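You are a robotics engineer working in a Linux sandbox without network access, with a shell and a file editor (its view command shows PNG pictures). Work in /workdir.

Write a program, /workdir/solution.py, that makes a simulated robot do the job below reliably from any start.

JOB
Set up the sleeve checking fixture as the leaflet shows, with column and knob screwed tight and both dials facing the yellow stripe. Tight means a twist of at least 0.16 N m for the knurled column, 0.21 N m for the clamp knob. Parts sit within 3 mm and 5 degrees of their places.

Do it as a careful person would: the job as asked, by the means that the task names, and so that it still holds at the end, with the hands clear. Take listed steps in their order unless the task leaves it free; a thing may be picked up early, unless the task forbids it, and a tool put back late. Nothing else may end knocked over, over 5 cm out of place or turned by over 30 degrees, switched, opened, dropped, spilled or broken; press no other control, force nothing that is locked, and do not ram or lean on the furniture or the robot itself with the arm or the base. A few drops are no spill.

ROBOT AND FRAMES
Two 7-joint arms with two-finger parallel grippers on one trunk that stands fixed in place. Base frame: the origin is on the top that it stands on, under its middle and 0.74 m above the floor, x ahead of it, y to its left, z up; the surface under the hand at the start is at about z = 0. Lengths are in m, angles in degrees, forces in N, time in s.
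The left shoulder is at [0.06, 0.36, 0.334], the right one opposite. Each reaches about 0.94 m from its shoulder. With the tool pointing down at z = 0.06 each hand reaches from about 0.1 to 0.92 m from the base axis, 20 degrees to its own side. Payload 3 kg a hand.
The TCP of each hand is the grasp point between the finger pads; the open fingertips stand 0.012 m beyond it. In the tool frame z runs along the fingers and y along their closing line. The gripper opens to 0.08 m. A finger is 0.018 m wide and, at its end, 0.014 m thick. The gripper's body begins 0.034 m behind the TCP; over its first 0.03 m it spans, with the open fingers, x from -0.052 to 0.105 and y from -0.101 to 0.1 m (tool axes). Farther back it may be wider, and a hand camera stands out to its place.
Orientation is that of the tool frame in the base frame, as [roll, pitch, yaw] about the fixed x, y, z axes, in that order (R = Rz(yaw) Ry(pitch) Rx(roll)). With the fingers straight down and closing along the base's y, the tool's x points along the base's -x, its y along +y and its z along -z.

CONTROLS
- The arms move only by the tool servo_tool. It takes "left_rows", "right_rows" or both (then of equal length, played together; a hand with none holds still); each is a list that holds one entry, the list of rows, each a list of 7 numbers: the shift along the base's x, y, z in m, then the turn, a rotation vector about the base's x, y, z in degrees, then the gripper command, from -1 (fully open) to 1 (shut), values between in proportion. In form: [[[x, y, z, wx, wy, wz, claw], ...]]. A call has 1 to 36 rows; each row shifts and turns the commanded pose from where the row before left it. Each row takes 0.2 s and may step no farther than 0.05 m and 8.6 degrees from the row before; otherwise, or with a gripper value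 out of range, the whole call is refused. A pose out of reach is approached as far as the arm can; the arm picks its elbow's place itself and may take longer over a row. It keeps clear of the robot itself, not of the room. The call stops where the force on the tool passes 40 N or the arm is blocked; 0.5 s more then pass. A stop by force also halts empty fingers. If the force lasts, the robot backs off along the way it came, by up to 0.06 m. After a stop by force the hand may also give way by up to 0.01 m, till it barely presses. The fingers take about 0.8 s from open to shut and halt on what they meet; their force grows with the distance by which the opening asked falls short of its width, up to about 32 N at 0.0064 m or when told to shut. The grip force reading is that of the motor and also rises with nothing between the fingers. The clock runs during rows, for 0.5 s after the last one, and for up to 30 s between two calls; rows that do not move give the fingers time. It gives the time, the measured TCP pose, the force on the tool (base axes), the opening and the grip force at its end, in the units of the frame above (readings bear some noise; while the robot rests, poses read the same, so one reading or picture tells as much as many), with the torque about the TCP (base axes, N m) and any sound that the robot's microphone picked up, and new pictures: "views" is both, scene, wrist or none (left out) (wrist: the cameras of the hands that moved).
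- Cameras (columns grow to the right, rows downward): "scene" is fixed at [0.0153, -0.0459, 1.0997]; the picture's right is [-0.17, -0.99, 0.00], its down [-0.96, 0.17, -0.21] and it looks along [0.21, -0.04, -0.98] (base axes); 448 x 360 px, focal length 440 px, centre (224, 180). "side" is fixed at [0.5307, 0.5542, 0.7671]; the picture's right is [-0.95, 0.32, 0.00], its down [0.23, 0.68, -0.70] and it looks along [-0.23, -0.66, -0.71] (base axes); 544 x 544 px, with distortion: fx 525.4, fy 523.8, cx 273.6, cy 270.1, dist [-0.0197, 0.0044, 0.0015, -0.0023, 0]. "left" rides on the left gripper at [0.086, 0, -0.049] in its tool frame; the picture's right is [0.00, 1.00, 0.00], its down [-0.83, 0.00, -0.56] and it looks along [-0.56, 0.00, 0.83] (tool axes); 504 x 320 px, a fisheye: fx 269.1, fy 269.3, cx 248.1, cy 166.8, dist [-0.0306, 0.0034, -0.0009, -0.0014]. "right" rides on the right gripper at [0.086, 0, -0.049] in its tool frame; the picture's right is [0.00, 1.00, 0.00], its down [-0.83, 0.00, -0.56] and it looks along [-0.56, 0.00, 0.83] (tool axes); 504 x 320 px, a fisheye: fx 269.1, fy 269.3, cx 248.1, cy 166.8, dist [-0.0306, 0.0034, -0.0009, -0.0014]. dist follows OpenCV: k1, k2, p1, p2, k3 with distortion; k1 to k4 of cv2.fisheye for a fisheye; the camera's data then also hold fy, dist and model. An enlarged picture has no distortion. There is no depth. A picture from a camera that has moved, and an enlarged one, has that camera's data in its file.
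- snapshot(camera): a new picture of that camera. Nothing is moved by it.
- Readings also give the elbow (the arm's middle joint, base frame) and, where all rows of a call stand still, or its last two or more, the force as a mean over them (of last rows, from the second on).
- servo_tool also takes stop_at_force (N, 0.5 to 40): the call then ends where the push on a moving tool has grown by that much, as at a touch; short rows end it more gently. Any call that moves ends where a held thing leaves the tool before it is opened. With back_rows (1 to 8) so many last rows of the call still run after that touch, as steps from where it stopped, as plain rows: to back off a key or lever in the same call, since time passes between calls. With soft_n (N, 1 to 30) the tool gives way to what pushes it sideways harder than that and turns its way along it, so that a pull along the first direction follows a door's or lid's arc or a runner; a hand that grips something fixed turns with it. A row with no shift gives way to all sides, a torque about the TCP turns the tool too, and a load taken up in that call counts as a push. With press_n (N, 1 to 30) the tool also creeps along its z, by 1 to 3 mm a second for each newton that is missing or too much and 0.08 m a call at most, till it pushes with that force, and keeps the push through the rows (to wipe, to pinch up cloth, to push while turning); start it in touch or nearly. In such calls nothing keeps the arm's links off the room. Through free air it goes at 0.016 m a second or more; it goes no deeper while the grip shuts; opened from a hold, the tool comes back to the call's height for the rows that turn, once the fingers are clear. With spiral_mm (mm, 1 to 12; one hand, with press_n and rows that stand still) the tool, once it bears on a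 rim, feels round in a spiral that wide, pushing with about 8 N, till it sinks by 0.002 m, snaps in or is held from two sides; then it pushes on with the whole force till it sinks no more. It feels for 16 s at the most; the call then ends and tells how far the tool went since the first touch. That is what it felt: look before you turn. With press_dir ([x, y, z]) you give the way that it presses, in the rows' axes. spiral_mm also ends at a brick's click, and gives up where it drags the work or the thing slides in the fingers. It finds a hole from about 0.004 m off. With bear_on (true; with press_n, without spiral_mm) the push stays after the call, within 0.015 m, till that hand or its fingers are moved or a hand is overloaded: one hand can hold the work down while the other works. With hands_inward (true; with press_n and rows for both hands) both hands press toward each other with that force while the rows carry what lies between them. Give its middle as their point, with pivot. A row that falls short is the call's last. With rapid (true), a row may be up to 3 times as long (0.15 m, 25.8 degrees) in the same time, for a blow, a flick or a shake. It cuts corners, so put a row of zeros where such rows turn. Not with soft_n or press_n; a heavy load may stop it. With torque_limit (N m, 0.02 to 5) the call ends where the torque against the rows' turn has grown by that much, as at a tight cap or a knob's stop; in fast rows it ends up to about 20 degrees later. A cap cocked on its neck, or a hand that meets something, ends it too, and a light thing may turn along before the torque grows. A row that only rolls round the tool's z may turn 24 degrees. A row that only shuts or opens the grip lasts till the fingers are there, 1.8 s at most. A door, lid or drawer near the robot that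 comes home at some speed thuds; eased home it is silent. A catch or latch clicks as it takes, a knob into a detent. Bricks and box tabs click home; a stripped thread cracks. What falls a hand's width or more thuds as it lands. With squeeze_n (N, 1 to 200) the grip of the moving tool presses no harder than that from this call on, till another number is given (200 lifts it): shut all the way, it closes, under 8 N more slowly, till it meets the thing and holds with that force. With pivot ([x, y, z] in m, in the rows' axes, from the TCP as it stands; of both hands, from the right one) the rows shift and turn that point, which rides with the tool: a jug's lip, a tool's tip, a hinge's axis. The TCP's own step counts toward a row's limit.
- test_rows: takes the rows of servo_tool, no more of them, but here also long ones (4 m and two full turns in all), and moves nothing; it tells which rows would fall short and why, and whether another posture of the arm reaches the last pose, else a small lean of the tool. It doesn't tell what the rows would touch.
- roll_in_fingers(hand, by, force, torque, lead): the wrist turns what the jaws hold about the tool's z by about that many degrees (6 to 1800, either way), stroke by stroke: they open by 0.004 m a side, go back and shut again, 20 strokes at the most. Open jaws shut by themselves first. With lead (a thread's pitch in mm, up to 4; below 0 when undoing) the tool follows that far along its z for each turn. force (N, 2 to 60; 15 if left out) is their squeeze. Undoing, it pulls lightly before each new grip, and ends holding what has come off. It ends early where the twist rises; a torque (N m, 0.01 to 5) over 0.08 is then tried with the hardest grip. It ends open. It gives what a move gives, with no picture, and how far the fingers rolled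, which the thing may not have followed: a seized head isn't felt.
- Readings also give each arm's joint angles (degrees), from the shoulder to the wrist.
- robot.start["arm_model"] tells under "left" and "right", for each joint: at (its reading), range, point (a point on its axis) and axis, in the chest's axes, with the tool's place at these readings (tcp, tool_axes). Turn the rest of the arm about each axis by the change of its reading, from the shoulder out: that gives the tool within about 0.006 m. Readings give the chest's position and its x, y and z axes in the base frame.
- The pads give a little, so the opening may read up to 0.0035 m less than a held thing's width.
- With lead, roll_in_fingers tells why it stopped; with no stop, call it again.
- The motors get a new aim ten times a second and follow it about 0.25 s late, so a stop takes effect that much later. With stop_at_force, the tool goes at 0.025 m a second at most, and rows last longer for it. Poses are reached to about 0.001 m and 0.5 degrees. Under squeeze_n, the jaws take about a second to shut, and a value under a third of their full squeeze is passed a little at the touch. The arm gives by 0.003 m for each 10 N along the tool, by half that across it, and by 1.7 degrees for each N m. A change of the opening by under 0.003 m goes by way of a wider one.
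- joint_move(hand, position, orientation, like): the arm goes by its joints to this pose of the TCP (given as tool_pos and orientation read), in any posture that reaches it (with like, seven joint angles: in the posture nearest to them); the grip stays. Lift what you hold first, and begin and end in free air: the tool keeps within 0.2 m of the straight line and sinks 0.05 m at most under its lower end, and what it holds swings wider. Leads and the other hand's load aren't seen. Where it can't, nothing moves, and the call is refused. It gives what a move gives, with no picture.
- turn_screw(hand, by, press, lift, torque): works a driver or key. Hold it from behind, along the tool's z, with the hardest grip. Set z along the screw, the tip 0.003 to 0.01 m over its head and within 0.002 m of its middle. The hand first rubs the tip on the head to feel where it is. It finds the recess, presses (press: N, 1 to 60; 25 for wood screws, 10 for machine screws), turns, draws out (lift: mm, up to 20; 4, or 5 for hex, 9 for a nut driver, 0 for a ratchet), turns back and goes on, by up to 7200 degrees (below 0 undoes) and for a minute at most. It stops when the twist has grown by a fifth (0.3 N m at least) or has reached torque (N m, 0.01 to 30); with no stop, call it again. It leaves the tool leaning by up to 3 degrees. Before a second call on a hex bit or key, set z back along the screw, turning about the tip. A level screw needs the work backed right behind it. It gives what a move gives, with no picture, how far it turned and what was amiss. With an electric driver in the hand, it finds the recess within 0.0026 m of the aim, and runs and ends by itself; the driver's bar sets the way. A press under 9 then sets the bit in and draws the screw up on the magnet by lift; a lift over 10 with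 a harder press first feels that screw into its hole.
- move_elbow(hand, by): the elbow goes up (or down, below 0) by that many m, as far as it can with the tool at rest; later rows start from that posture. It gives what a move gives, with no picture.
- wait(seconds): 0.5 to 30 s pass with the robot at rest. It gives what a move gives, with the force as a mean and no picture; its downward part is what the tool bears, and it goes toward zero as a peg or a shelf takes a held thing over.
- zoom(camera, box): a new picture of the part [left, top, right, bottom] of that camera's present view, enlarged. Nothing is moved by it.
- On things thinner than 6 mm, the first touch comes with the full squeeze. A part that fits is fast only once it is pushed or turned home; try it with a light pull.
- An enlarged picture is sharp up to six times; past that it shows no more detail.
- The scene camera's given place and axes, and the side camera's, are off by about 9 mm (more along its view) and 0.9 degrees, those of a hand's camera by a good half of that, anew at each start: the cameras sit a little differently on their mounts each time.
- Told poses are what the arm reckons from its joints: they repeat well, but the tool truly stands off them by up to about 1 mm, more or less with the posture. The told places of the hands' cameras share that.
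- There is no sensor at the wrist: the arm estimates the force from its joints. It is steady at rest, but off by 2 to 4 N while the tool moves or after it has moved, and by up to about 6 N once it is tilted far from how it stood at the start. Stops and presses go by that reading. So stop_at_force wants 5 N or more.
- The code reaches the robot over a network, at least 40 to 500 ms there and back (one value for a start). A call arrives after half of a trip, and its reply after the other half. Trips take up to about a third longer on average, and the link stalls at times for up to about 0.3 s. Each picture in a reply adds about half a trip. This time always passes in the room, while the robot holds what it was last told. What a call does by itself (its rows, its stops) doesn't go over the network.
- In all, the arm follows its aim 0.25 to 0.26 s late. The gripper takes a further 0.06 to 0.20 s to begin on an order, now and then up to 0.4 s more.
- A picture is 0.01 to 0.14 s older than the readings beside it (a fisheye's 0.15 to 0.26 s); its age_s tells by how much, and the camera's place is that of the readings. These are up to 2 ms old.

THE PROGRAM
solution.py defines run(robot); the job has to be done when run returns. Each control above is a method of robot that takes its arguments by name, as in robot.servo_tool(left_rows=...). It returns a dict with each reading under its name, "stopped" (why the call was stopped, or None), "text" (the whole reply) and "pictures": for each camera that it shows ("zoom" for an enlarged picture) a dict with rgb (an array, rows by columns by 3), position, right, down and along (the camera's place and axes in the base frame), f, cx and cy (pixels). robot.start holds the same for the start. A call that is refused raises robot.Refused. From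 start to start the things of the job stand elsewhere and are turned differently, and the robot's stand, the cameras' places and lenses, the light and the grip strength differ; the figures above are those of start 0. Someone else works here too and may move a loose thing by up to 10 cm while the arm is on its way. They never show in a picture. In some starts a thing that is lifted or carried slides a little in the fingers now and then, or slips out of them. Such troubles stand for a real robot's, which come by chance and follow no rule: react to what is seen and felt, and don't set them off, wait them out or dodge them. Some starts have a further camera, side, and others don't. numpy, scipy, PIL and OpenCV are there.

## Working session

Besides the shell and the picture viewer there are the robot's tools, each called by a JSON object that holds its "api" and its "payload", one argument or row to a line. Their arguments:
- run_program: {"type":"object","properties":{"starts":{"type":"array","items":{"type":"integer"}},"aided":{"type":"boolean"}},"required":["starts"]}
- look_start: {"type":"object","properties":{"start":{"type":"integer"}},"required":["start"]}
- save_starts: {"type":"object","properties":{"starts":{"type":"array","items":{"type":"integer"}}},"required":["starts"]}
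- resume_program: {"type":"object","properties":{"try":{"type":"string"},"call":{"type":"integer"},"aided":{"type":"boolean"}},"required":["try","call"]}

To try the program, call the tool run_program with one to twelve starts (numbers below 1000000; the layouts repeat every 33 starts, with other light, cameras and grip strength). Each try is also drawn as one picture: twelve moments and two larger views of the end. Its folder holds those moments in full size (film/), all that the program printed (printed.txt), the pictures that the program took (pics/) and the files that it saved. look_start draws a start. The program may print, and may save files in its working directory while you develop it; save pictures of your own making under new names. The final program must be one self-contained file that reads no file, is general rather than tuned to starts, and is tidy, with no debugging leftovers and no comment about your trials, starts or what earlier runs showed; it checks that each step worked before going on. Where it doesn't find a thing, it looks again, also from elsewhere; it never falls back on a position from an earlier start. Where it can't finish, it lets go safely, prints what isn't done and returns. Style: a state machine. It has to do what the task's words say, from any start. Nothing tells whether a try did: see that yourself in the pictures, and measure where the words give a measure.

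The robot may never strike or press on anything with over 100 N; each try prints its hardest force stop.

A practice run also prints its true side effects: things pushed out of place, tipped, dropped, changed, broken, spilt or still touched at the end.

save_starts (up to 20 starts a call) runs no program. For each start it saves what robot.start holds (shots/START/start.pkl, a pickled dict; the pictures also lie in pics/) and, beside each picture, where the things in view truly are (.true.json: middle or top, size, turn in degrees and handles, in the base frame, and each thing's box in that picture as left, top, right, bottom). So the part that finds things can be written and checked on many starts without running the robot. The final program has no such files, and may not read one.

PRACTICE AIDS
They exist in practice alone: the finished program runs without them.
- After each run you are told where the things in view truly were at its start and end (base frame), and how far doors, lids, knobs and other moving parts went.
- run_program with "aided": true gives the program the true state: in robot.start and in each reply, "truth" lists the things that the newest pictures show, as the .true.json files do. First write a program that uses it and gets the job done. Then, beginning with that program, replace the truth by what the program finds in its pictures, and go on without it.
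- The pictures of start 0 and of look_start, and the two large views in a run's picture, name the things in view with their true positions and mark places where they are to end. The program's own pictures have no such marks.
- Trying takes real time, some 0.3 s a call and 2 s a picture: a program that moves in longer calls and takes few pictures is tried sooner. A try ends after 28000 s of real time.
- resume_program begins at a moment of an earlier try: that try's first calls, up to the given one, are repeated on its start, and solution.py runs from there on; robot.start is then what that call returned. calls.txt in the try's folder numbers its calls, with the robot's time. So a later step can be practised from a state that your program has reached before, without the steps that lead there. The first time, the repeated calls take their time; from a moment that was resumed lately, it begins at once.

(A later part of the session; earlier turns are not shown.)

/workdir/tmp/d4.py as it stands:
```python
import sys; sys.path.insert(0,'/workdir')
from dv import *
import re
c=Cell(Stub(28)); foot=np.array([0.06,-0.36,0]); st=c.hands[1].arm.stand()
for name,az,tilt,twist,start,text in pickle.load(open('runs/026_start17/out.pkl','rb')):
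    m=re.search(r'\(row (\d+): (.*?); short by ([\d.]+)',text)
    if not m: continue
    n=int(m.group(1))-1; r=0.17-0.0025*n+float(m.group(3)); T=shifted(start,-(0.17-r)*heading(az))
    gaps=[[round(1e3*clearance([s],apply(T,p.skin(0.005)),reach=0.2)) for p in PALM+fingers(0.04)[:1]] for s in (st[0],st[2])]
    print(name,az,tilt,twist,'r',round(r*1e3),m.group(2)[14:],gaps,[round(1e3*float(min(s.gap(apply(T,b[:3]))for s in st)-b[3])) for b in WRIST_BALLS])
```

```bash
cd /workdir && cut -c1-200 runs/026_start17/log.txt; sed -i 's/025_start28/026_start17/; s/r=0.25-0.005\*n/r=0.17-0.0025*n/; s/-(0.25-r)/-(0.17-r)/' tmp/d4.py; timeout 100 python3 tmp/d4.py
```

```text
touch 0 0 model 12.0 z -2.2 [0.1, 1.0, 0.1]  [0.421 0.561] [-0.  0. -1.]
touch 20 0 model 14.4 z -0.1 [0.3, 1.1, 0.0]  [0.42 0.56] [-0.3  -0.17 -0.94]
touch 45 0 model 14.9 z 0.8 [0.8, 2.0, -0.8]  [0.42 0.56] [-0.62 -0.35 -0.7 ]
touch 52 0 model 14.6 z -0.3 [1.1, 2.9, -0.1]  [0.419 0.561] [-0.68 -0.39 -0.62]
touch 56 0 model 18.8 z 4.3 [0.5, 2.8, 0.4]  [0.419 0.559] [-0.72 -0.42 -0.56]
touch 60 0 model 23.3 z 9.2 [1.3, 3.1, 0.0]  [0.42  0.559] [-0.75 -0.43 -0.5 ]
touch 70 0 model 34.6 z 21.0 [0.8, 3.1, -0.3]  [0.419 0.56 ] [-0.81 -0.47 -0.35]
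touch 80 0 model 44.9 z 30.6 [-0.6, 4.5, -1.0]  [0.42  0.559] [-0.86 -0.49 -0.18]
touch -20 0 model 14.4 z 0.4 [0.5, 2.3, 0.3]  [0.42 0.56] [-0.   -0.34 -0.94]
touch -26 0 model 14.8 z 1.0 [-0.3, 1.7, 0.1]  [0.42 0.56] [-0.   -0.44 -0.9 ]
touch -32 0 model 19.8 z 4.9 [1.5, 2.6, -0.2]  [0.42  0.561] [ 0.   -0.53 -0.85]
touch -45 0 model 47.2 z 33.4 [1.0, 2.2, 0.0]  [0.42  0.559] [ 0.   -0.71 -0.71]
touch 0 15 model 17.9 z 3.0 [-0.1, 0.1, 1.0]  [0.42 0.56] [-0.22 -0.13 -0.97]
touch 0 25 model 21.2 z 6.4 [-0.2, 1.1, 0.3]  [0.421 0.56 ] [-0.37 -0.21 -0.91]
touch 0 35 model 30.0 z 16.6 [0.2, 1.4, -0.1]  [0.419 0.56 ] [-0.49 -0.29 -0.82]
touch 30 25 model 22.9 z 8.4 [-0.1, 2.1, -0.5]  [0.42 0.56] [-0.45 -0.42 -0.78]
touch 50 15 model 18.5 z 4.2 [0.6, 2.9, -0.5]  [0.42 0.56] [-0.74 -0.26 -0.62]
touch 50 -15 model 18.5 z 4.1 [0.5, 2.9, -1.0]  [0.419 0.561] [-0.6  -0.51 -0.62]
left 30 50 180 r 128 meet the robot's body [[63, 63, 107, 37, 15, 38], [107, 99, 161, 46, 23, 125]] [100, 147, 190]
left 30 53 180 r 123 meet the robot's body [[60, 61, 102, 38, 17, 34], [106, 98, 160, 47, 24, 123]] [99, 148, 192]
left 30 56 180 r 117 meet the robot's body [[56, 58, 96, 38, 18, 28], [102, 94, 157, 47, 25, 118]] [98, 148, 193]
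left 30 59 180 r 112 meet the robot's body [[53, 55, 91, 39, 21, 23], [99, 91, 153, 47, 26, 114]] [96, 149, 194]
left 30 65 180 r 111 meet the robot's body [[56, 59, 90, 51, 36, 22], [96, 90, 151, 58, 39, 107]] [102, 158, 205]
left 30 56 200 r 120 meet the robot's body [[52, 54, 94, 39, 18, 39], [100, 92, 155, 48, 25, 123]] [98, 148, 191]
left 30 56 160 r 120 meet the robot's body [[52, 54, 94, 39, 18, 22], [100, 92, 155, 48, 25, 116]] [98, 148, 191]
left 30 56 215 r 125 meet the robot's body [[42, 43, 91, 43, 22, 51], [94, 85, 153, 51, 29, 128]] [95, 144, 187]
left 30 -15 0 r 144 meet the robot's body [[55, 48, 28, 113, 155, 58], [83, 74, 54, 136, 182, 136]] [48, 70, 88]
left 30 -22 0 r 136 meet the robot's body [[51, 46, 27, 111, 149, 48], [85, 76, 55, 138, 184, 129]] [55, 85, 107]
left 30 -26 0 r 132 meet the robot's body [[50, 45, 28, 110, 146, 44], [85, 76, 54, 138, 184, 122]] [60, 93, 119]
left 30 -22 20 r 140 meet the robot's body [[47, 42, 28, 111, 147, 44], [82, 73, 55, 139, 183, 127]] [58, 86, 109]
left 30 80 180 r 109 meet the robot's body [[63, 69, 85, 81, 69, 22], [87, 87, 137, 86, 70, 79]] [111, 172, 222]
```

```bash
cd /workdir; ls; wc -l src/*.py; cat build.sh
```

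```text
__pycache__
bak
build.sh
devhooks.py
devlib.py
dryall.sh
dv.py
ed.py
exp.py
fake.py
lg.sh
mont.py
old
pics
rep.py
runs
shots
solution.py
src
start0
t1.py
t2.py
t3.py
t4.py
t5.py
tmp
    94 src/a_head.py
   205 src/b_shapes.py
   106 src/bb_parts.py
   120 src/c_arm.py
   309 src/d_vision.py
   201 src/f_hand.py
   206 src/g_cell.py
   317 src/h_find.py
   135 src/i_survey.py
   300 src/j_plan.py
   433 src/k_job.py
  2426 total
#!/bin/bash
# build.sh dev|final
cd /workdir
if [ "$1" = final ]; then cat src/*.py | grep -v '#dev$' > solution.py; else cat src/*.py devhooks.py > solution.py; fi
python3 -m py_compile solution.py && wc -l solution.py
```

```bash
cd /workdir; cat src/a_head.py src/b_shapes.py src/bb_parts.py
```

```text
"""Sets up the sleeve checking fixture with a two-armed robot."""
import itertools
from contextlib import suppress
from dataclasses import dataclass, field
from enum import Enum, auto
from functools import cache, cached_property

import cv2
import numpy as np
from scipy.optimize import least_squares
from scipy.spatial.transform import Rotation

MM = 0.001
X, Y, Z = np.eye(3)


# ---------------------------------------------------------------- poses

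def dot(a, b):
    return np.einsum("...i,...i->...", a, b)


def unit(v):
    v = np.asarray(v, float)
    return v / (np.sqrt(dot(v, v))[..., None] + 1e-12)


def turn(axis, degrees):
    return Rotation.from_rotvec(unit(axis) * np.radians(degrees)).as_matrix()


def pose(position=(0, 0, 0), rotation=None):
    T = np.eye(4)
    T[:3, 3] = position
    if rotation is not None:
        T[:3, :3] = rotation
    return T


def inverse(T):
    return pose(-T[:3, :3].T @ T[:3, 3], T[:3, :3].T)


def apply(T, points):
    return np.asarray(points) @ T[:3, :3].T + T[:3, 3]


def apply_all(poses, vectors, shift=True):
    return vectors @ poses[:, :3, :3].transpose(0, 2, 1) + (poses[:, None, :3, 3] if shift else 0)


def shifted(T, by):
    return pose(T[:3, 3] + by, T[:3, :3])


def axes(z, x):
    """The rotation with this z axis whose x axis is nearest to x."""
    z = unit(z)
    y = unit(np.cross(z, x))
    return np.column_stack([np.cross(y, z), y, z])


def aligning(a, b):
    """The smallest rotation that takes direction a to direction b."""
    return turn(np.cross(a, b) + 1e-12 * Y, angle(a, b))


def angle(a, b):
    return float(np.degrees(np.arccos(np.clip(unit(a) @ unit(b), -1, 1))))


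def heading(degrees):
    return np.array([np.cos(np.radians(degrees)), np.sin(np.radians(degrees)), 0.0])


def rotation_vector(R):
    return Rotation.from_matrix(R).as_rotvec()


def nudge(step):
    """The pose of a small step: three shifts, then a rotation vector."""
    return pose(step[:3], Rotation.from_rotvec(step[3:]).as_matrix())


def distance(a, b):
    return float(np.linalg.norm(np.asarray(a) - np.asarray(b)))


def upright(T):
    return pose(T[:3, 3], aligning(T[:3, 2], Z) @ T[:3, :3])


SPINS = np.array([pose(rotation=turn(Z, degrees)) for degrees in range(0, 360, 15)])


# ---------------------------------------------------------------- shapes

@dataclass
class Solid:
    """A box, or a cylinder about its z axis; half holds its half sizes."""
    pose: np.ndarray
    half: np.ndarray
    round: bool = False

    def moved(self, T):
        return Solid(T @ self.pose, self.half, self.round)

    def local(self, points):
        """The x, y and z of the points in the solid's frame."""
        points = np.asarray(points, float)
        turned_back = self.pose[:3, :3].T @ (points - self.pose[:3, 3]).reshape(-1, 3).T
        return turned_back.reshape(3, *points.shape[:-1])

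    def gap(self, points):
        """Signed distance of the points from the surface."""
        x, y, z = np.abs(self.local(points))
        if self.round:
            x, y = np.sqrt(x * x + y * y), 0.0
        x, y, z = x - self.half[0], y - self.half[1], z - self.half[2]
        outside = np.sqrt(np.maximum(x, 0) ** 2 + np.maximum(y, 0) ** 2 + np.maximum(z, 0) ** 2)
        return outside + np.minimum(np.maximum(np.maximum(x, y), z), 0)

    def hides(self, points, eye, slack=0.3 * MM):
        """Whether the solid stands between each point and the eye."""
        starts, half = self.local(points), self.half - slack
        ways = [end - start + 1e-12 for start, end in zip(starts, self.local(eye))]
        first, last = 0.0, 1.0
        for k in (2,) if self.round else (0, 1, 2):
            middle, reach = -starts[k] / ways[k], half[k] / np.abs(ways[k])
            first, last = np.maximum(first, middle - reach), np.minimum(last, middle + reach)
        if self.round:
            (x, y, _), (dx, dy, _) = starts, ways
            length = dx * dx + dy * dy
            middle = -(x * dx + y * dy) / length
            reach = np.sqrt(np.maximum(middle ** 2 - (x * x + y * y - half[0] ** 2) / length, 0))
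            first, last = np.maximum(first, middle - reach), np.minimum(last, middle + reach)
        return first < last

    def skin(self, spacing):
        """Points spread over the surface."""
        ticks = [np.linspace(-h, h, int(np.ceil(2 * h / spacing)) + 1) for h in self.half]
        if self.round:
            points = []
            for r in ticks[0][ticks[0] >= -1e-9]:
                around = np.linspace(0, 2 * np.pi, int(2 * np.pi * r / spacing) + 6, endpoint=False)
                for z in (ticks[2] if r > self.half[0] - 1e-9 else ticks[2][[0, -1]]):
                    points.append(np.column_stack([r * np.cos(around), r * np.sin(around), 0 * around + z]))
            return apply(self.pose, np.vstack(points))
        grid = np.stack(np.meshgrid(*ticks), axis=-1).reshape(-1, 3)
        return apply(self.pose, grid[(np.abs(grid) > self.half - 1e-9).any(axis=1)])


def box(xs, ys, zs):
    """The box between these limits in mm."""
    limits = np.sort(np.array([xs, ys, zs], float), axis=1) * MM
    return Solid(pose(limits.mean(axis=1)), (limits[:, 1] - limits[:, 0]) / 2)


def cylinder(radius, zs, at=(0, 0)):
    """The upright cylinder of these measures in mm."""
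    solid = box((at[0] - radius, at[0] + radius), (at[1] - radius, at[1] + radius), zs)
    solid.round = True
    return solid


def rod(start, end, radius):
    """The cylinder round a line, reaching a little beyond its ends."""
    half = distance(start, end) / 2 + 0.7 * radius
    return Solid(pose((start + end) / 2, aligning(Z, end - start)), np.array([radius, radius, half]), True)


def clearance(solids, points, radii=0.0, reach=0.05):
    """The least gap, up to reach, between the solids and balls; the last axis but one counts the balls."""
    gaps = np.full(points.shape[:-1], reach)
    flat = points.reshape(-1, 3)
    low, high = flat.min(axis=0), flat.max(axis=0)
    for solid in solids:
        extent = np.abs(solid.pose[:3, :3]) @ solid.half + reach + np.max(radii)
        if (solid.pose[:3, 3] + extent > low).all() and (solid.pose[:3, 3] - extent < high).all():
            gaps = np.minimum(gaps, solid.gap(points) - radii)
    return gaps.min(axis=-1)


class Shape:
    """What a thing looks like and the room it takes up; built from measures in mm.

    An edge sample is a point, its direction, the normals of the two faces that meet there and
    the weight it has when both faces are seen. A patch is a point on a face with its colour.
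    The spine is a stretch of the z axis inside a shiny rod, which shows glints rather than an outline.
    """

    def __init__(self, spacing=2.0, spine=()):
        self.spacing, self.spine = spacing, np.outer(spine, MM * Z)
        self.solids, self.edge_list, self.patch_list = [], [], []

    def add_edges(self, frame, points, directions, one, other, weight):
        points = np.asarray(points, float)
        vectors = [np.broadcast_to(v, points.shape) @ frame[:3, :3].T for v in (directions, one, other)]
        self.edge_list.append(np.column_stack([apply(frame, points * MM), *vectors, np.full(len(points), weight)]))

    def add_patches(self, frame, points, normals, colour):
        if colour:
            normals = np.broadcast_to(normals, np.shape(points)) @ frame[:3, :3].T
            self.patch_list.append((apply(frame, np.asarray(points) * MM), normals, colour))

    def spokes(self, radius):
        around = np.linspace(0, 2 * np.pi, max(12, int(2 * np.pi * radius / self.spacing)), endpoint=False)
        return np.column_stack([np.cos(around), np.sin(around), 0 * around])

    def circle(self, radius, centre, weight=1.0, normal=Z):
        """A circle drawn on, or a hole in, a level face."""
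        out = self.spokes(radius)
        self.add_edges(np.eye(4), out * radius + centre, np.cross(Z, out), normal, normal, weight)
        return self

    def line(self, start, end, one=Z, other=Z, weight=1.0):
        count = max(2, int(distance(start, end) / self.spacing))
        points = np.linspace(start, end, count + 2)[1:-1]
        self.add_edges(np.eye(4), points, unit(np.subtract(end, start)), one, other, weight)
        return self

    def outline(self, corners, normal=Z, weight=1.0):
        """A polygon drawn on a face."""
        for start, end in zip(corners, corners[1:] + corners[:1]):
            self.line(start, end, normal, normal, weight)
        return self

    def block(self, xs, ys, zs, colour=None, crease=0.5):
        self.solids.append(box(xs, ys, zs))
        limits = np.array([xs, ys, zs], float)
        for along in range(3):
            a, b = (along + 1) % 3, (along + 2) % 3
            for i, j in itertools.product((0, 1), repeat=2):
                ends = limits.T.copy()
                ends[:, a], ends[:, b] = limits[a, i], limits[b, j]
                self.line(*ends, np.eye(3)[a] * (2 * i - 1), np.eye(3)[b] * (2 * j - 1), crease)
        grid = np.meshgrid(np.linspace(*xs, 14)[1:-1], np.linspace(*ys, 8)[1:-1])
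        for level, normal in zip(zs, (-Z, Z)):
            self.add_patches(np.eye(4), np.column_stack([grid[0].ravel(), grid[1].ravel(), np.full(72, level)]),
                             normal, colour)
        return self

    def lathe(self, profile, solids, frame=np.eye(4), crease=0.5):
        """A turned body. The profile goes (radius, height, colour from here on) outward, up and inward."""
        self.solids += [cylinder(r, (low, high)).moved(frame) for r, low, high in solids]
        corners = np.array([corner[:2] for corner in profile], float)
        steps = np.diff(corners, axis=0)
        normals = unit(np.column_stack([steps[:, 1], -steps[:, 0]]))
        for k, (radius, height) in enumerate(corners):
            if radius > 0:
                out = self.spokes(radius)
                one, other = (normals[np.clip(i, 0, len(normals) - 1)] for i in (k - 1, k))
                self.add_edges(frame, out * radius + Z * height, np.cross(Z, out), out * one[0] + Z * one[1],
                               out * other[0] + Z * other[1], crease)
        for corner, step, normal, entry in zip(corners, steps, normals, profile):
            count = int(np.linalg.norm(step) / self.spacing)
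            for radius, height in corner + step * ((np.arange(count) + 0.5) / max(count, 1))[:, None]:
                out = self.spokes(radius / 2)
                self.add_patches(frame, out * radius + Z * height, out * normal[0] + Z * normal[1],
                                 entry[2] if len(entry) > 2 else None)
                if normal[0] > 0.99:
                    out = np.array([heading(a) for a in range(0, 360, 10)])
                    self.add_edges(frame, out * radius + Z * height, Z, out @ turn(Z, 5), out @ turn(Z, -5), 0)
        return self

    def done(self):
        random = np.random.default_rng(0)
        edges = random.permutation(np.vstack(self.edge_list))
        self.points, self.directions, self.one, self.other = np.split(edges[:, :12], 4, axis=1)
        self.crease = edges[:, 12]
        self.patches = {}
        for colour in {entry[2] for entry in self.patch_list}:
            chosen = [entry for entry in self.patch_list if entry[2] == colour]
            points, normals = (np.vstack([entry[k] for entry in chosen]) for k in (0, 1))
            some = random.random(len(points)) < 120 / sum(len(entry[0]) for entry in self.patch_list)
            self.patches[colour] = points[some], normals[some]
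        self.middle = (self.points.min(axis=0) + self.points.max(axis=0)) / 2
        self.radius = np.linalg.norm(self.points - self.middle, axis=1).max()
        self.loose = self.radius < 0.1
        self.skin = np.vstack([solid.skin(max(4 * MM, self.radius / 12)) for solid in self.solids])
        self.balls = self.covering_balls()
        return self

    def covering_balls(self):
        sizes = np.ptp(self.skin, axis=0)
        ordered = self.skin[np.argsort(self.skin[:, sizes.argmax()])]
        pieces = np.array_split(ordered, int(round(sizes.max() / np.median(sizes))))
        middles = [(piece.min(axis=0) + piece.max(axis=0)) / 2 for piece in pieces]
        return np.array([[*middle, np.linalg.norm(piece - middle, axis=1).max()]
                         for piece, middle in zip(pieces, middles)])

    def placed(self, T):
        return [solid.moved(T) for solid in self.solids]

    def hides_own(self, points, eye):
        hidden = np.zeros(points.shape[:-1], bool)
        for solid in self.solids:
            hidden |= solid.hides(points, eye) & (solid.gap(points) > -0.8 * MM)
        return hidden


# ---------------------------------------------------------------- the things of the job, in mm

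BASE_TOP = 22
BASE_HOLES = {"rest": [(-28, 0), (14, 24.25), (14, -24.25)], "centre": (0, 0), "pillar": (0, -76), "stud": (0, 76)}
STRIPE = (-53.7, -42.3), (-60.3, 60.3)
PIN_BLOCK_TOP = 19
PIN_BLOCK_HOLES = [("pillar", 5, 50, 13), ("spigot", 5, -50, 22), ("bush", 68, 40, 13), ("bush", 68, -40, 13),
                   ("button", -55, 62, 10), ("button", -55, 0, 10), ("button", -55, -62, 10)]
BUSH_SPACING = 26.5
DIAL_CENTRE = 64
LEAFLET_PANEL = 80.3
LEAFLET_SLOPE = pose((-96 * MM, 0, 3 * MM), turn(Y, -60))


def rectangle(xs, ys, z):
    return [(xs[0], ys[0], z), (xs[1], ys[0], z), (xs[1], ys[1], z), (xs[0], ys[1], z)]


def base_shape():
    """The stripe is on the -x side."""
    shape = Shape().block((-57.7, 50.3), (-105, 105), (0, BASE_TOP), crease=0.1)
    shape.solids += [box((-57.7, 50.3), (-128, 128), (0, 6)), cylinder(5, (0, 36), BASE_HOLES["stud"])]
    shape.solids += [cylinder(5, (0, 11), (x, y)) for x in (-42, 34) for y in (-118, 118)]
    for hole in (*BASE_HOLES["rest"], BASE_HOLES["centre"], BASE_HOLES["pillar"]):
        shape.circle(7.4, (*hole, BASE_TOP))
    return shape.outline(rectangle(*STRIPE, BASE_TOP)).done()


def pin_block_shape():
    shape = Shape(3).block((-92, 92), (-95, 95), (0, PIN_BLOCK_TOP), crease=0.2)
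    for kind, x, y, ring in PIN_BLOCK_HOLES:
        shape.circle(ring, (x, y, PIN_BLOCK_TOP)).circle(7.3 if kind == "bush" else 5.7, (x, y, PIN_BLOCK_TOP))
    return shape.done()


def parts_board_shape():
    shape = Shape(3).block((-122, 122), (-120, 120), (0, 8), crease=0.2).block((71, 103), (-75, 75), (8, 48))
    for y in (75, -45):
        shape.block((-112, -72), (y - 5, y + 5), (8, 18))
    for x, y, z, radius in ((3, 0, 8, 31), (-2, 85, 8, 16), (10, -85.5, 8, 20), (-44, -85.5, 8, 16),
                            (87, 42, 48, 4.5), (87, -42, 48, 4.5)):
        shape.circle(radius, (x, y, z))
    return shape.done()


def leaflet_shape():
    """A sheet that leans away from the robot, with its grid of panels."""
    sheet = Shape(5).outline(rectangle((0, 297), (-210, 210), 0)).outline(rectangle((7.5, 269), (-200, 200), 0))
    for x in (95, 183):
        sheet.line((x, -200, 0), (x, 200, 0))
    for y in LEAFLET_PANEL * np.array([-1.5, -0.5, 0.5, 1.5]):
        sheet.line((95, y, 0), (269, y, 0))
    shape = Shape()
    for edges in sheet.edge_list:
        shape.add_edges(LEAFLET_SLOPE, edges[:, :3] / MM, edges[:, 3:6], Z, Z, 1.0)
    shape.solids = [box((0, 302), (-214, 214), (-150, 3)).moved(LEAFLET_SLOPE), box((-97, 97), (-210, 210), (0, 4))]
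    return shape.done()


def bridge_shape():
    shape = Shape().block((-14, 14), (-92, 92), (0, 12), "blue", crease=0.3)
    for y, radius in ((76, 5.5), (BUSH_SPACING, 7.1)):
        for side, (z, normal) in itertools.product((-1, 1), ((0, -Z), (12, Z))):
            shape.circle(radius, (0, side * y, z), normal=normal)
    return shape.done()


def dial_shape():
    """The stem runs up the z axis from the tip, and the face looks along -x."""
    shape = Shape(1.5, range(2, 37, 2))
    shape.lathe([(1, 0), (2, 1), (2, 13), (4, 14), (4, 37), (6.5, 37), (6.5, 43)],
                [(2, 0, 13), (4, 13, 37), (6.5, 37, 44)])
    shape.lathe([(3.5, 85), (3.5, 91.5), (0, 92)], [(3.5, 84, 92)])
    return shape.lathe([(0, -9, "grey"), (19.5, -9), (20.5, -8), (20.5, 3), (22, 3, "dark"), (22, 9, "dark"),
                        (19.3, 9, "pale"), (0, 9)], [(20.5, -9, 3), (22, 3, 9)],
                       pose(Z * DIAL_CENTRE * MM, turn(Y, -90)), 0.3).done()


def knob_shape():
    shape = Shape(1.5).circle(5, (0, 0, 0), 4, -Z)
    return shape.lathe([(5, 0, "red"), (16.4, 0, "red"), (16.4, 16.5), (14, 19, "red"), (0, 19)], [(16.4, 0, 19)]).done()


def turned(profile, solids, spacing=1.5):
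    return Shape(spacing).lathe(profile, solids).done()


SHAPES = {
    "base": base_shape(), "pin block": pin_block_shape(), "parts board": parts_board_shape(),
    "leaflet": leaflet_shape(), "bridge": bridge_shape(), "dial": dial_shape(), "knob": knob_shape(),
    "button": turned([(0, 0), (3.8, 0), (5, 1.2), (5, 13), (7, 13, "brass"), (7, 23.2), (6.2, 24, "brass"), (0, 24)],
                     [(5, 0, 13), (7, 13, 24)], 1.0),
    "spigot": turned([(0, 0), (3.8, 0), (5, 1.2), (5, 13, "orange"), (18.6, 13, "orange"), (18.6, 32),
                      (16.6, 34, "orange"), (0, 34)], [(5, 0, 13), (18.6, 13, 34)]),
    "column": turned([(5, 0, "dark"), (13, 0, "dark"), (13, 58, "dark"), (5, 58), (5, 88), (4, 89, "grey"), (0, 89)],
                     [(13, 0, 58), (5, 58, 89)]),
    "pillar": turned([(0, 0), (5, 0), (5, 13), (10, 13), (10, 71, "grey"), (4.9, 71), (4.9, 85), (3.1, 88, "grey"),
                      (0, 88)], [(5, 0, 13), (10, 13, 71), (4.9, 71, 88)]),
    "sleeve": turned([(19, 0), (28, 0), (28, 19, "green"), (28, 24), (28, 30, "grey"), (25, 30), (25, 24, "grey"),
                      (19.2, 18.3), (19, 0)], [(28, 0, 30)]),
    "washer": turned([(5.3, 0), (13, 0), (13, 7.4), (12.4, 8, "grey"), (5.6, 8), (5.3, 0)], [(13, 0, 8)], 1.2),
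    "bush": turned([(4.3, 0, "brass"), (6.8, 0, "brass"), (6.8, 11, "brass"), (10, 11, "brass"), (10, 19.4),
                    (9.4, 20, "brass"), (5.2, 20), (4.3, 19), (4.3, 0)], [(6.8, 0, 11), (10, 11, 20)], 1.0),
}
```

```bash
cd /workdir; cat src/c_arm.py src/f_hand.py
```

```text
# ---------------------------------------------------------------- arm kinematics

EASY_POSTURE = np.radians([0, -10, 0, 120, 0, 50, -30])
JOINT_MARGIN = np.radians(5)
FULL_OPENING = 80 * MM
TOOL_DOWN = np.diag([-1.0, 1.0, -1.0])
PALM = [box((-23, 23), (-101, 101), (-100, -34)), box((-32, 32), (-70, 70), (-100, -42)),
        box((-54, -30), (-18, 18), (-84, -47)), box((30, 96), (-8, 8), (-95, -62)),
        box((76, 117), (-15, 15), (-91, -50))]
WRIST_BALLS = MM * np.array([(0, 0, -135, 55), (0, 0, -200, 58), (0, 0, -245, 52)])
HAND_BALLS = MM * np.array([(0, 0, -5, 22), (0, 42, -8, 26), (0, -42, -8, 26), (0, 0, -68, 50), (0, 66, -66, 46),
                            (0, -66, -66, 46), (52, 0, -76, 24), (96, 0, -70, 26)])


def fingers(opening):
    inner = opening / 2 / MM
    return [box((-half, half), side * np.array([inner + near, inner + far]), zs) for side in (-1, 1)
            for half, near, far, zs in ((9, 0, 14.5, (-6, 12)), (10.5, 2, 20, (-20, -6)), (10.5, 2, 26, (-36, -20)))]


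class Arm:
    """Forward and inverse kinematics, for many postures at once."""

    def __init__(self, model, chest):
        self.at = np.radians(model["at"])
        self.low, self.high = np.radians(model["range"]).T
        self.points = np.array(model["point"]) + chest
        self.axes = unit(model["axis"])
        tool_axes = np.array(model["tool_axes"])
        self.tool = pose(np.array(model["tcp"]) + chest, axes(tool_axes[2], tool_axes[0]))
        self.cross = np.array([np.cross(np.eye(3), a) for a in self.axes])

    def chain(self, q):
        """Joint points, joint axes and tool pose of postures q (n by 7)."""
        n = len(q)
        R, p = np.tile(np.eye(3), (n, 1, 1)), np.zeros((n, 3))
        points, directions = np.empty((n, 7, 3)), np.empty((n, 7, 3))
        for j in range(7):
            points[:, j] = R @ self.points[j] + p
            directions[:, j] = R @ self.axes[j]
            a, K = (q[:, j] - self.at[j])[:, None, None], self.cross[j]
            R = R @ (np.eye(3) + np.sin(a) * K + (1 - np.cos(a)) * (K @ K))
            p = points[:, j] - R @ self.points[j]
        T = np.tile(np.eye(4), (n, 1, 1))
        T[:, :3, :3] = R @ self.tool[:3, :3]
        T[:, :3, 3] = R @ self.tool[:3, 3] + p
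        return points, directions, T

    def solve(self, goals, q, rounds=40, ease=0.15):
        """Postures near q that reach the goal poses, and which of them do."""
        q = np.array(q, float)
        low, high = self.low + JOINT_MARGIN, self.high - JOINT_MARGIN
        for k in range(rounds + 1):
            points, directions, T = self.chain(q)
            spin = rotation_vector(goals[:, :3, :3] @ T[:, :3, :3].transpose(0, 2, 1))
            error = np.hstack([goals[:, :3, 3] - T[:, :3, 3], 0.25 * spin])
            if k == rounds:
                return q, np.linalg.norm(error, axis=1) < 1 * MM
            J = np.concatenate([np.cross(directions, T[:, None, :3, 3] - points), 0.25 * directions], axis=2)
            free = np.where((q <= low) | (q >= high), 0.05, 1.0) if k % 4 else np.ones_like(q)
            drift = -free * self.strain_slope(q) * (ease if k < rounds - 6 else 0)
            rest = error - np.einsum("nji,nj->ni", J, drift)
            A = np.einsum("nji,nj,njk->nik", J, free, J) + 2e-4 * np.eye(6)
            step = drift + free * np.einsum("nji,ni->nj", J, np.linalg.solve(A, rest[..., None])[..., 0])
            step *= np.minimum(1, 0.4 / (np.abs(step).max(axis=1, keepdims=True) + 1e-9))
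            q = np.clip(q + step, low, high)

    def strain(self, q):
        """How awkward postures are: elbow off to the side, joints near their ends."""
        near = np.maximum(0, 1 - np.minimum(q - self.low, self.high - q) / 0.5)
        return 0.5 * q[:, 2] ** 2 + 0.25 * q[:, 4] ** 2 + 2 * (near ** 2).sum(axis=1)

    def strain_slope(self, q):
        slope = 8 * (np.maximum(0, 1 - (self.high - q) / 0.5) - np.maximum(0, 1 - (q - self.low) / 0.5))
        return np.clip(slope + q * [0, 0, 1, 0, 0.5, 0, 0], -2, 2)

    def seeds(self, goals):
        """Starting postures for each goal: facing it, the last joint either way round."""
        away = goals[:, :2, 3] - self.points[0, :2]
        q = np.tile(EASY_POSTURE, (len(goals), 1))
        q[:, 0] = np.clip(np.arctan2(away[:, 1], away[:, 0]) * self.axes[0, 2], -2.5, 2.5)
        result = []
        for roll, wrist in ((-2.6, 0), (-0.8, 0), (1.0, 0), (-1.8, 1.3), (0.3, 1.3), (-1.8, -1.3), (0.3, -1.3)):
            q[:, 6], q[:, 4] = roll, wrist
            result.append(q.copy())
        for roll, wrist in ((-2.0, 2.2), (1.0, 2.2), (-2.5, -2.2), (0.3, -2.2)):
            q[:, 1], q[:, 3], q[:, 4], q[:, 5], q[:, 6] = 0.3, 2.8, wrist, 0.0, roll
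            result.append(q.copy())
        return np.stack(result, axis=1)

    def postures(self, goals):
        """For each goal pose, several postures and their strain (infinite where it is missed)."""
        seeds = self.seeds(goals)
        n, k = seeds.shape[:2]
        q, reached = self.solve(np.repeat(goals, k, axis=0), seeds.reshape(-1, 7))
        return q.reshape(n, k, 7), np.where(reached, self.strain(q), np.inf).reshape(n, k)

    def balls(self, q, carried=np.zeros((0, 4))):
        """Centres and radii of balls that cover the arm from the elbow on, and those that the tool carries."""
        points, directions, T = self.chain(q)
        elbow, wrist, bulge = points[:, 3], points[:, 4], 0.07 * directions[:, 5]
        links = [points[:, 2], elbow, (2 * elbow + wrist) / 3, (elbow + 2 * wrist) / 3, wrist, wrist + bulge,
                 wrist - bulge]
        on_tool = np.vstack([WRIST_BALLS, carried])
        return (np.concatenate([np.stack(links, axis=1), apply_all(T, on_tool[:, :3])], axis=1),
                np.r_[0.1, 0.11, 0.1, 0.1, 0.065, 0.06, 0.06, on_tool[:, 3]])

    def links(self, q):
        points, directions, T = (value[0] for value in self.chain(q[None]))
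        return [rod(points[1] - 0.085 * directions[1], points[1] + 0.085 * directions[1], 0.07),
                rod(points[1], points[2], 0.085), rod(points[2], points[3], 0.1), rod(points[3], points[4], 0.085),
                rod(points[4] - 0.06 * directions[5], points[4] + 0.06 * directions[5], 0.06),
                rod(apply(T, -0.14 * Z), apply(T, -0.23 * Z), 0.055)]

    def stand(self):
        """The foot and the column on it."""
        x, y, z = self.points[0] / MM
        return [cylinder(76, (0, 140), (x, y)), box((x - 160, x - 20), (y - 96, y + 96), (0, 110)),
                cylinder(68, (140, z + 60), (x, y))]


# ---------------------------------------------------------------- moving a hand

TRAVEL_MARGIN = 0.02
AIM_BELOW_AXIS = 10
CAMERA_ON_TOOL = MM * np.array([86, 0, -49])
HAND_CORNERS = np.vstack([solid.skin(25 * MM) for solid in PALM + fingers(FULL_OPENING / 2)])


class Setback(Exception):
    """A move did not go as planned; the job takes stock and tries again."""


class Slip(Setback):
    def __init__(self, thing, place):
        super().__init__(f"the {thing.kind} slipped out of the fingers")
        self.thing, self.place = thing, place


def loaded_hand(shape, hold):
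    """Balls that cover the hand and a part that it holds."""
    return np.vstack([HAND_BALLS, np.column_stack([apply(hold, shape.balls[:, :3]), shape.balls[:, 3]])])


class Hand:
    """One arm with its gripper and camera."""

    def __init__(self, name, robot, readings):
        self.name, self.robot, self.readings = name, robot, readings
        self.arm = Arm(readings["arm_model"][name], np.array(readings["chest position"]))
        camera = robot.start["pictures"][name]
        self.calibration, self.drift = Calibration(), np.zeros(3)
        self.mount = pose(CAMERA_ON_TOOL, self.tool[:3, :3].T @ camera_pose(camera)[:3, :3])
        self.lens = camera["f"], np.array([camera["cx"], camera["cy"]]), np.array(camera["rgb"].shape[1::-1])
        self.asked_opening = self.opening
        self.held, self.hold, self.held_width = None, None, 0.0
        self.stands, self.shunned, self.trail = [], [], []

    def reading(self, name):
        return self.readings[f"{self.name}_{name}"]

    @property
    def tool(self):
        rotation = Rotation.from_euler("xyz", self.reading("orientation"), degrees=True)
        return pose(self.reading("tool_pos") + self.calibration.offset + self.drift, rotation.as_matrix())

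    @property
    def posture(self):
        return np.radians(self.reading("joint angles"))

    @property
    def opening(self):
        return self.reading("finger_gap")

    def solids(self):
        return self.arm.links(self.posture) + [solid.moved(self.tool) for solid in PALM + fingers(self.opening)]

    def call(self, control, **arguments):
        reply = getattr(self.robot, control)(**arguments)
        self.readings.update(reply)
        if self.held and ("left the tool" in (reply["stopped"] or "") or self.opening < self.held_width - 6 * MM):
            lost, self.held = self.held, None
            raise Slip(lost, self.tool[:3, 3])
        return reply

    def play(self, steps, **options):
        """Plays rows of shifts and turns with the opening last asked for."""
        claw = float(np.clip(1 - 2 * self.asked_opening / FULL_OPENING, -1, 1))
        rows = [[*map(float, step), claw] for step in steps]
        return self.call("servo_tool", **{f"{self.name}_rows": [rows]}, **options)

    def slide(self, goal, stride=0.03, twist=7.0, **options):
        """Moves the tool straight toward a pose; returns why it was stopped, if it was."""
        here = self.tool
        way = np.r_[goal[:3, 3] - here[:3, 3], np.degrees(rotation_vector(goal[:3, :3] @ here[:3, :3].T))]
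        count = int(max(np.linalg.norm(way[:3]) / stride, np.linalg.norm(way[3:]) / twist)) + 1
        for done in range(0, count, 36):
            stopped = self.play([way / count] * min(36, count - done), **options)["stopped"]
            if stopped:
                return stopped
        return None

    def creep(self, goal, force=14):
        """Slides slowly through what should be free air."""
        stopped = self.slide(goal, stop_at_force=force)
        if stopped or not self.at(goal):
            raise Setback(f"the {self.name} hand was held up: {stopped}")

    def at(self, goal, shift=3 * MM, degrees=2.5):
        miss = inverse(goal) @ self.tool
        return np.linalg.norm(miss[:3, 3]) < shift and np.linalg.norm(rotation_vector(miss[:3, :3])) < np.radians(degrees)

    def set_opening(self, opening, **options):
        self.asked_opening = opening
        self.play([np.zeros(6)], **options)

    def swing(self, q):
        """Goes to a posture by the joints."""
        goal = self.arm.chain(q[None])[2][0]
        orientation = Rotation.from_matrix(goal[:3, :3]).as_euler("xyz", degrees=True)
        try:
            reply = self.call("joint_move", hand=self.name, position=goal[:3, 3].tolist(),
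                              orientation=orientation.tolist(), like=np.degrees(q).tolist())
        except self.robot.Refused as refusal:
            raise Setback(f"the {self.name} arm finds no way: {refusal}") from None
        if reply["stopped"] or not self.at(goal, 10 * MM, 5):
            raise Setback(f"the {self.name} arm did not arrive: {reply['stopped']}")

    def carried_balls(self):
        return HAND_BALLS if self.held is None else loaded_hand(self.held.shape, self.hold)

    def room(self, q, solids):
        """The least gap between the solids and the arm, for each of these postures."""
        return clearance(solids, *self.arm.balls(q, self.carried_balls()))

    def reluctance(self, tools):
        """A cost for tool poses close to the arms' stands, or like one at which something went wrong."""
        gaps = clearance(self.stands, apply_all(tools, HAND_CORNERS), reach=35 * MM)
        costs = np.where(gaps > 12 * MM, 400 * (35 * MM - gaps), np.inf)
        for T in self.shunned:
            alike = np.einsum("nij,ij->n", tools[:, :3, :3], T[:3, :3]) > 1 + 2 * np.cos(np.radians(20))
            costs += 6 * (alike & (np.linalg.norm(tools[:, :3, 3] - T[:3, 3], axis=1) < 0.02))
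        return costs

    def vias(self, start, goal, solids):
        """Free postures beside and above the direct way, with the tool pointing down; the shortest detours first."""
        random = np.random.default_rng(0)
        q = start + np.clip(random.uniform(-0.2, 1.2, (160, 1)), 0, 1) * (goal - start)
        tools = self.arm.chain(q)[2]
        tools[:, :3, 3] += random.uniform(0.1, 1, (160, 1)) * random.normal([0, 0, 0.15], [0.12, 0.12, 0.06], (160, 3))
        q = self.arm.solve(tools, q, 12)[0]
        q = q[(self.room(q, solids) > TRAVEL_MARGIN) & (self.arm.chain(q)[2][:, 2, 2] < 0.1)]
        return q[np.argsort(np.linalg.norm(q - start, axis=1) + np.linalg.norm(q - goal, axis=1))]

    def is_free(self, one, other, solids):
        """Whether the straight way between two postures is free; it may be tight where they are."""
        along = np.linspace(0, 1, 17)
        room = self.room(one + along[:, None] * (other - one), solids)
        at_one, at_other = np.minimum(room[[0, -1]] - 5 * MM, TRAVEL_MARGIN)
        return (room > np.interp(along, [0, 0.3, 0.7, 1], [at_one, TRAVEL_MARGIN, TRAVEL_MARGIN, at_other])).all()

    def detour(self, start, goal, solids):
        """Postures to go through on a free way from start to goal, or None."""
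        if self.is_free(start, goal, solids):
            return [goal]
        firsts, lasts = [], []
        for via in self.vias(start, goal, solids):
            out, home = self.is_free(start, via, solids), self.is_free(via, goal, solids)
            if out and home:
                return [via, goal]
            firsts += [via] * int(out)
            lasts += [via] * int(home)
        pairs = itertools.product(firsts[:10], lasts[:10])
        return next(([*pair, goal] for pair in pairs if self.is_free(*pair, solids)), None)

    def route(self, goal, solids):
        """A free way to the goal posture that, if need be, first goes back the way the arm came; or None."""
        retreat = [self.posture]
        for earlier in (*self.trail[:-8:-1], None):
            onward = self.detour(retreat[-1], goal, solids)
            if onward:
                return retreat[1:] + onward
            if earlier is None or not self.is_free(retreat[-1], earlier, solids):
                return None
            retreat.append(earlier)

    def follow(self, route):
        """Goes through the postures in legs so short that the tool keeps near a straight line."""
        along = np.linspace(0, 1, 9)[:, None]
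        ahead = list(route)
        self.trail += [self.posture, *route[:-1]]
        while ahead:
            start = self.posture
            path = self.arm.chain(start + along * (ahead[0] - start))[2][:, :3, 3]
            off_line = np.linalg.norm(path - (path[0] + along * (path[-1] - path[0])), axis=1).max()
            if off_line > 0.12 or path[:, 2].min() < path[[0, -1], 2].min() - 0.03:
                ahead.insert(0, (start + ahead[0]) / 2)
            else:
                self.swing(ahead.pop(0))

    def viewing_pose(self, target, span, yaw, elevation):
        """The tool pose from which the camera sees the target at this distance, heading and angle of dip."""
        ray = self.mount[:3, :3] @ turn(X, -AIM_BELOW_AXIS) @ Z
        rotation = turn(Z, yaw) @ turn(Y, elevation - 90 + angle(ray, Z)) @ TOOL_DOWN
        return pose(target - rotation @ (span * ray + self.mount[:3, 3]), rotation)

    def picture(self, target, radius, blockers):
        """An enlarged picture of a ball round the target, once the arm has come to rest.

        The camera's told place also corrects the tool's, which drifts a little with the posture.
        """
        self.call("wait", seconds=0.5)
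        f, centre, size = self.lens
        p = apply(inverse(self.tool @ self.mount @ self.calibration.mount_fix), target)
        half = np.clip(f * np.arctan(radius / np.linalg.norm(p)), 42, size.min() / 2)
        middle = np.clip(centre + f * np.radians(angle(p, Z)) * unit(p[:2]), half, size - half)
        reply = self.robot.zoom(camera=self.name, box=np.rint([*middle - half, *middle + half]).astype(int).tolist())
        picture = Picture(reply["pictures"]["zoom"], self.calibration, blockers)
        self.drift += picture.told[:3, 3] + self.calibration.offset - apply(self.tool, CAMERA_ON_TOOL)
        return picture
```

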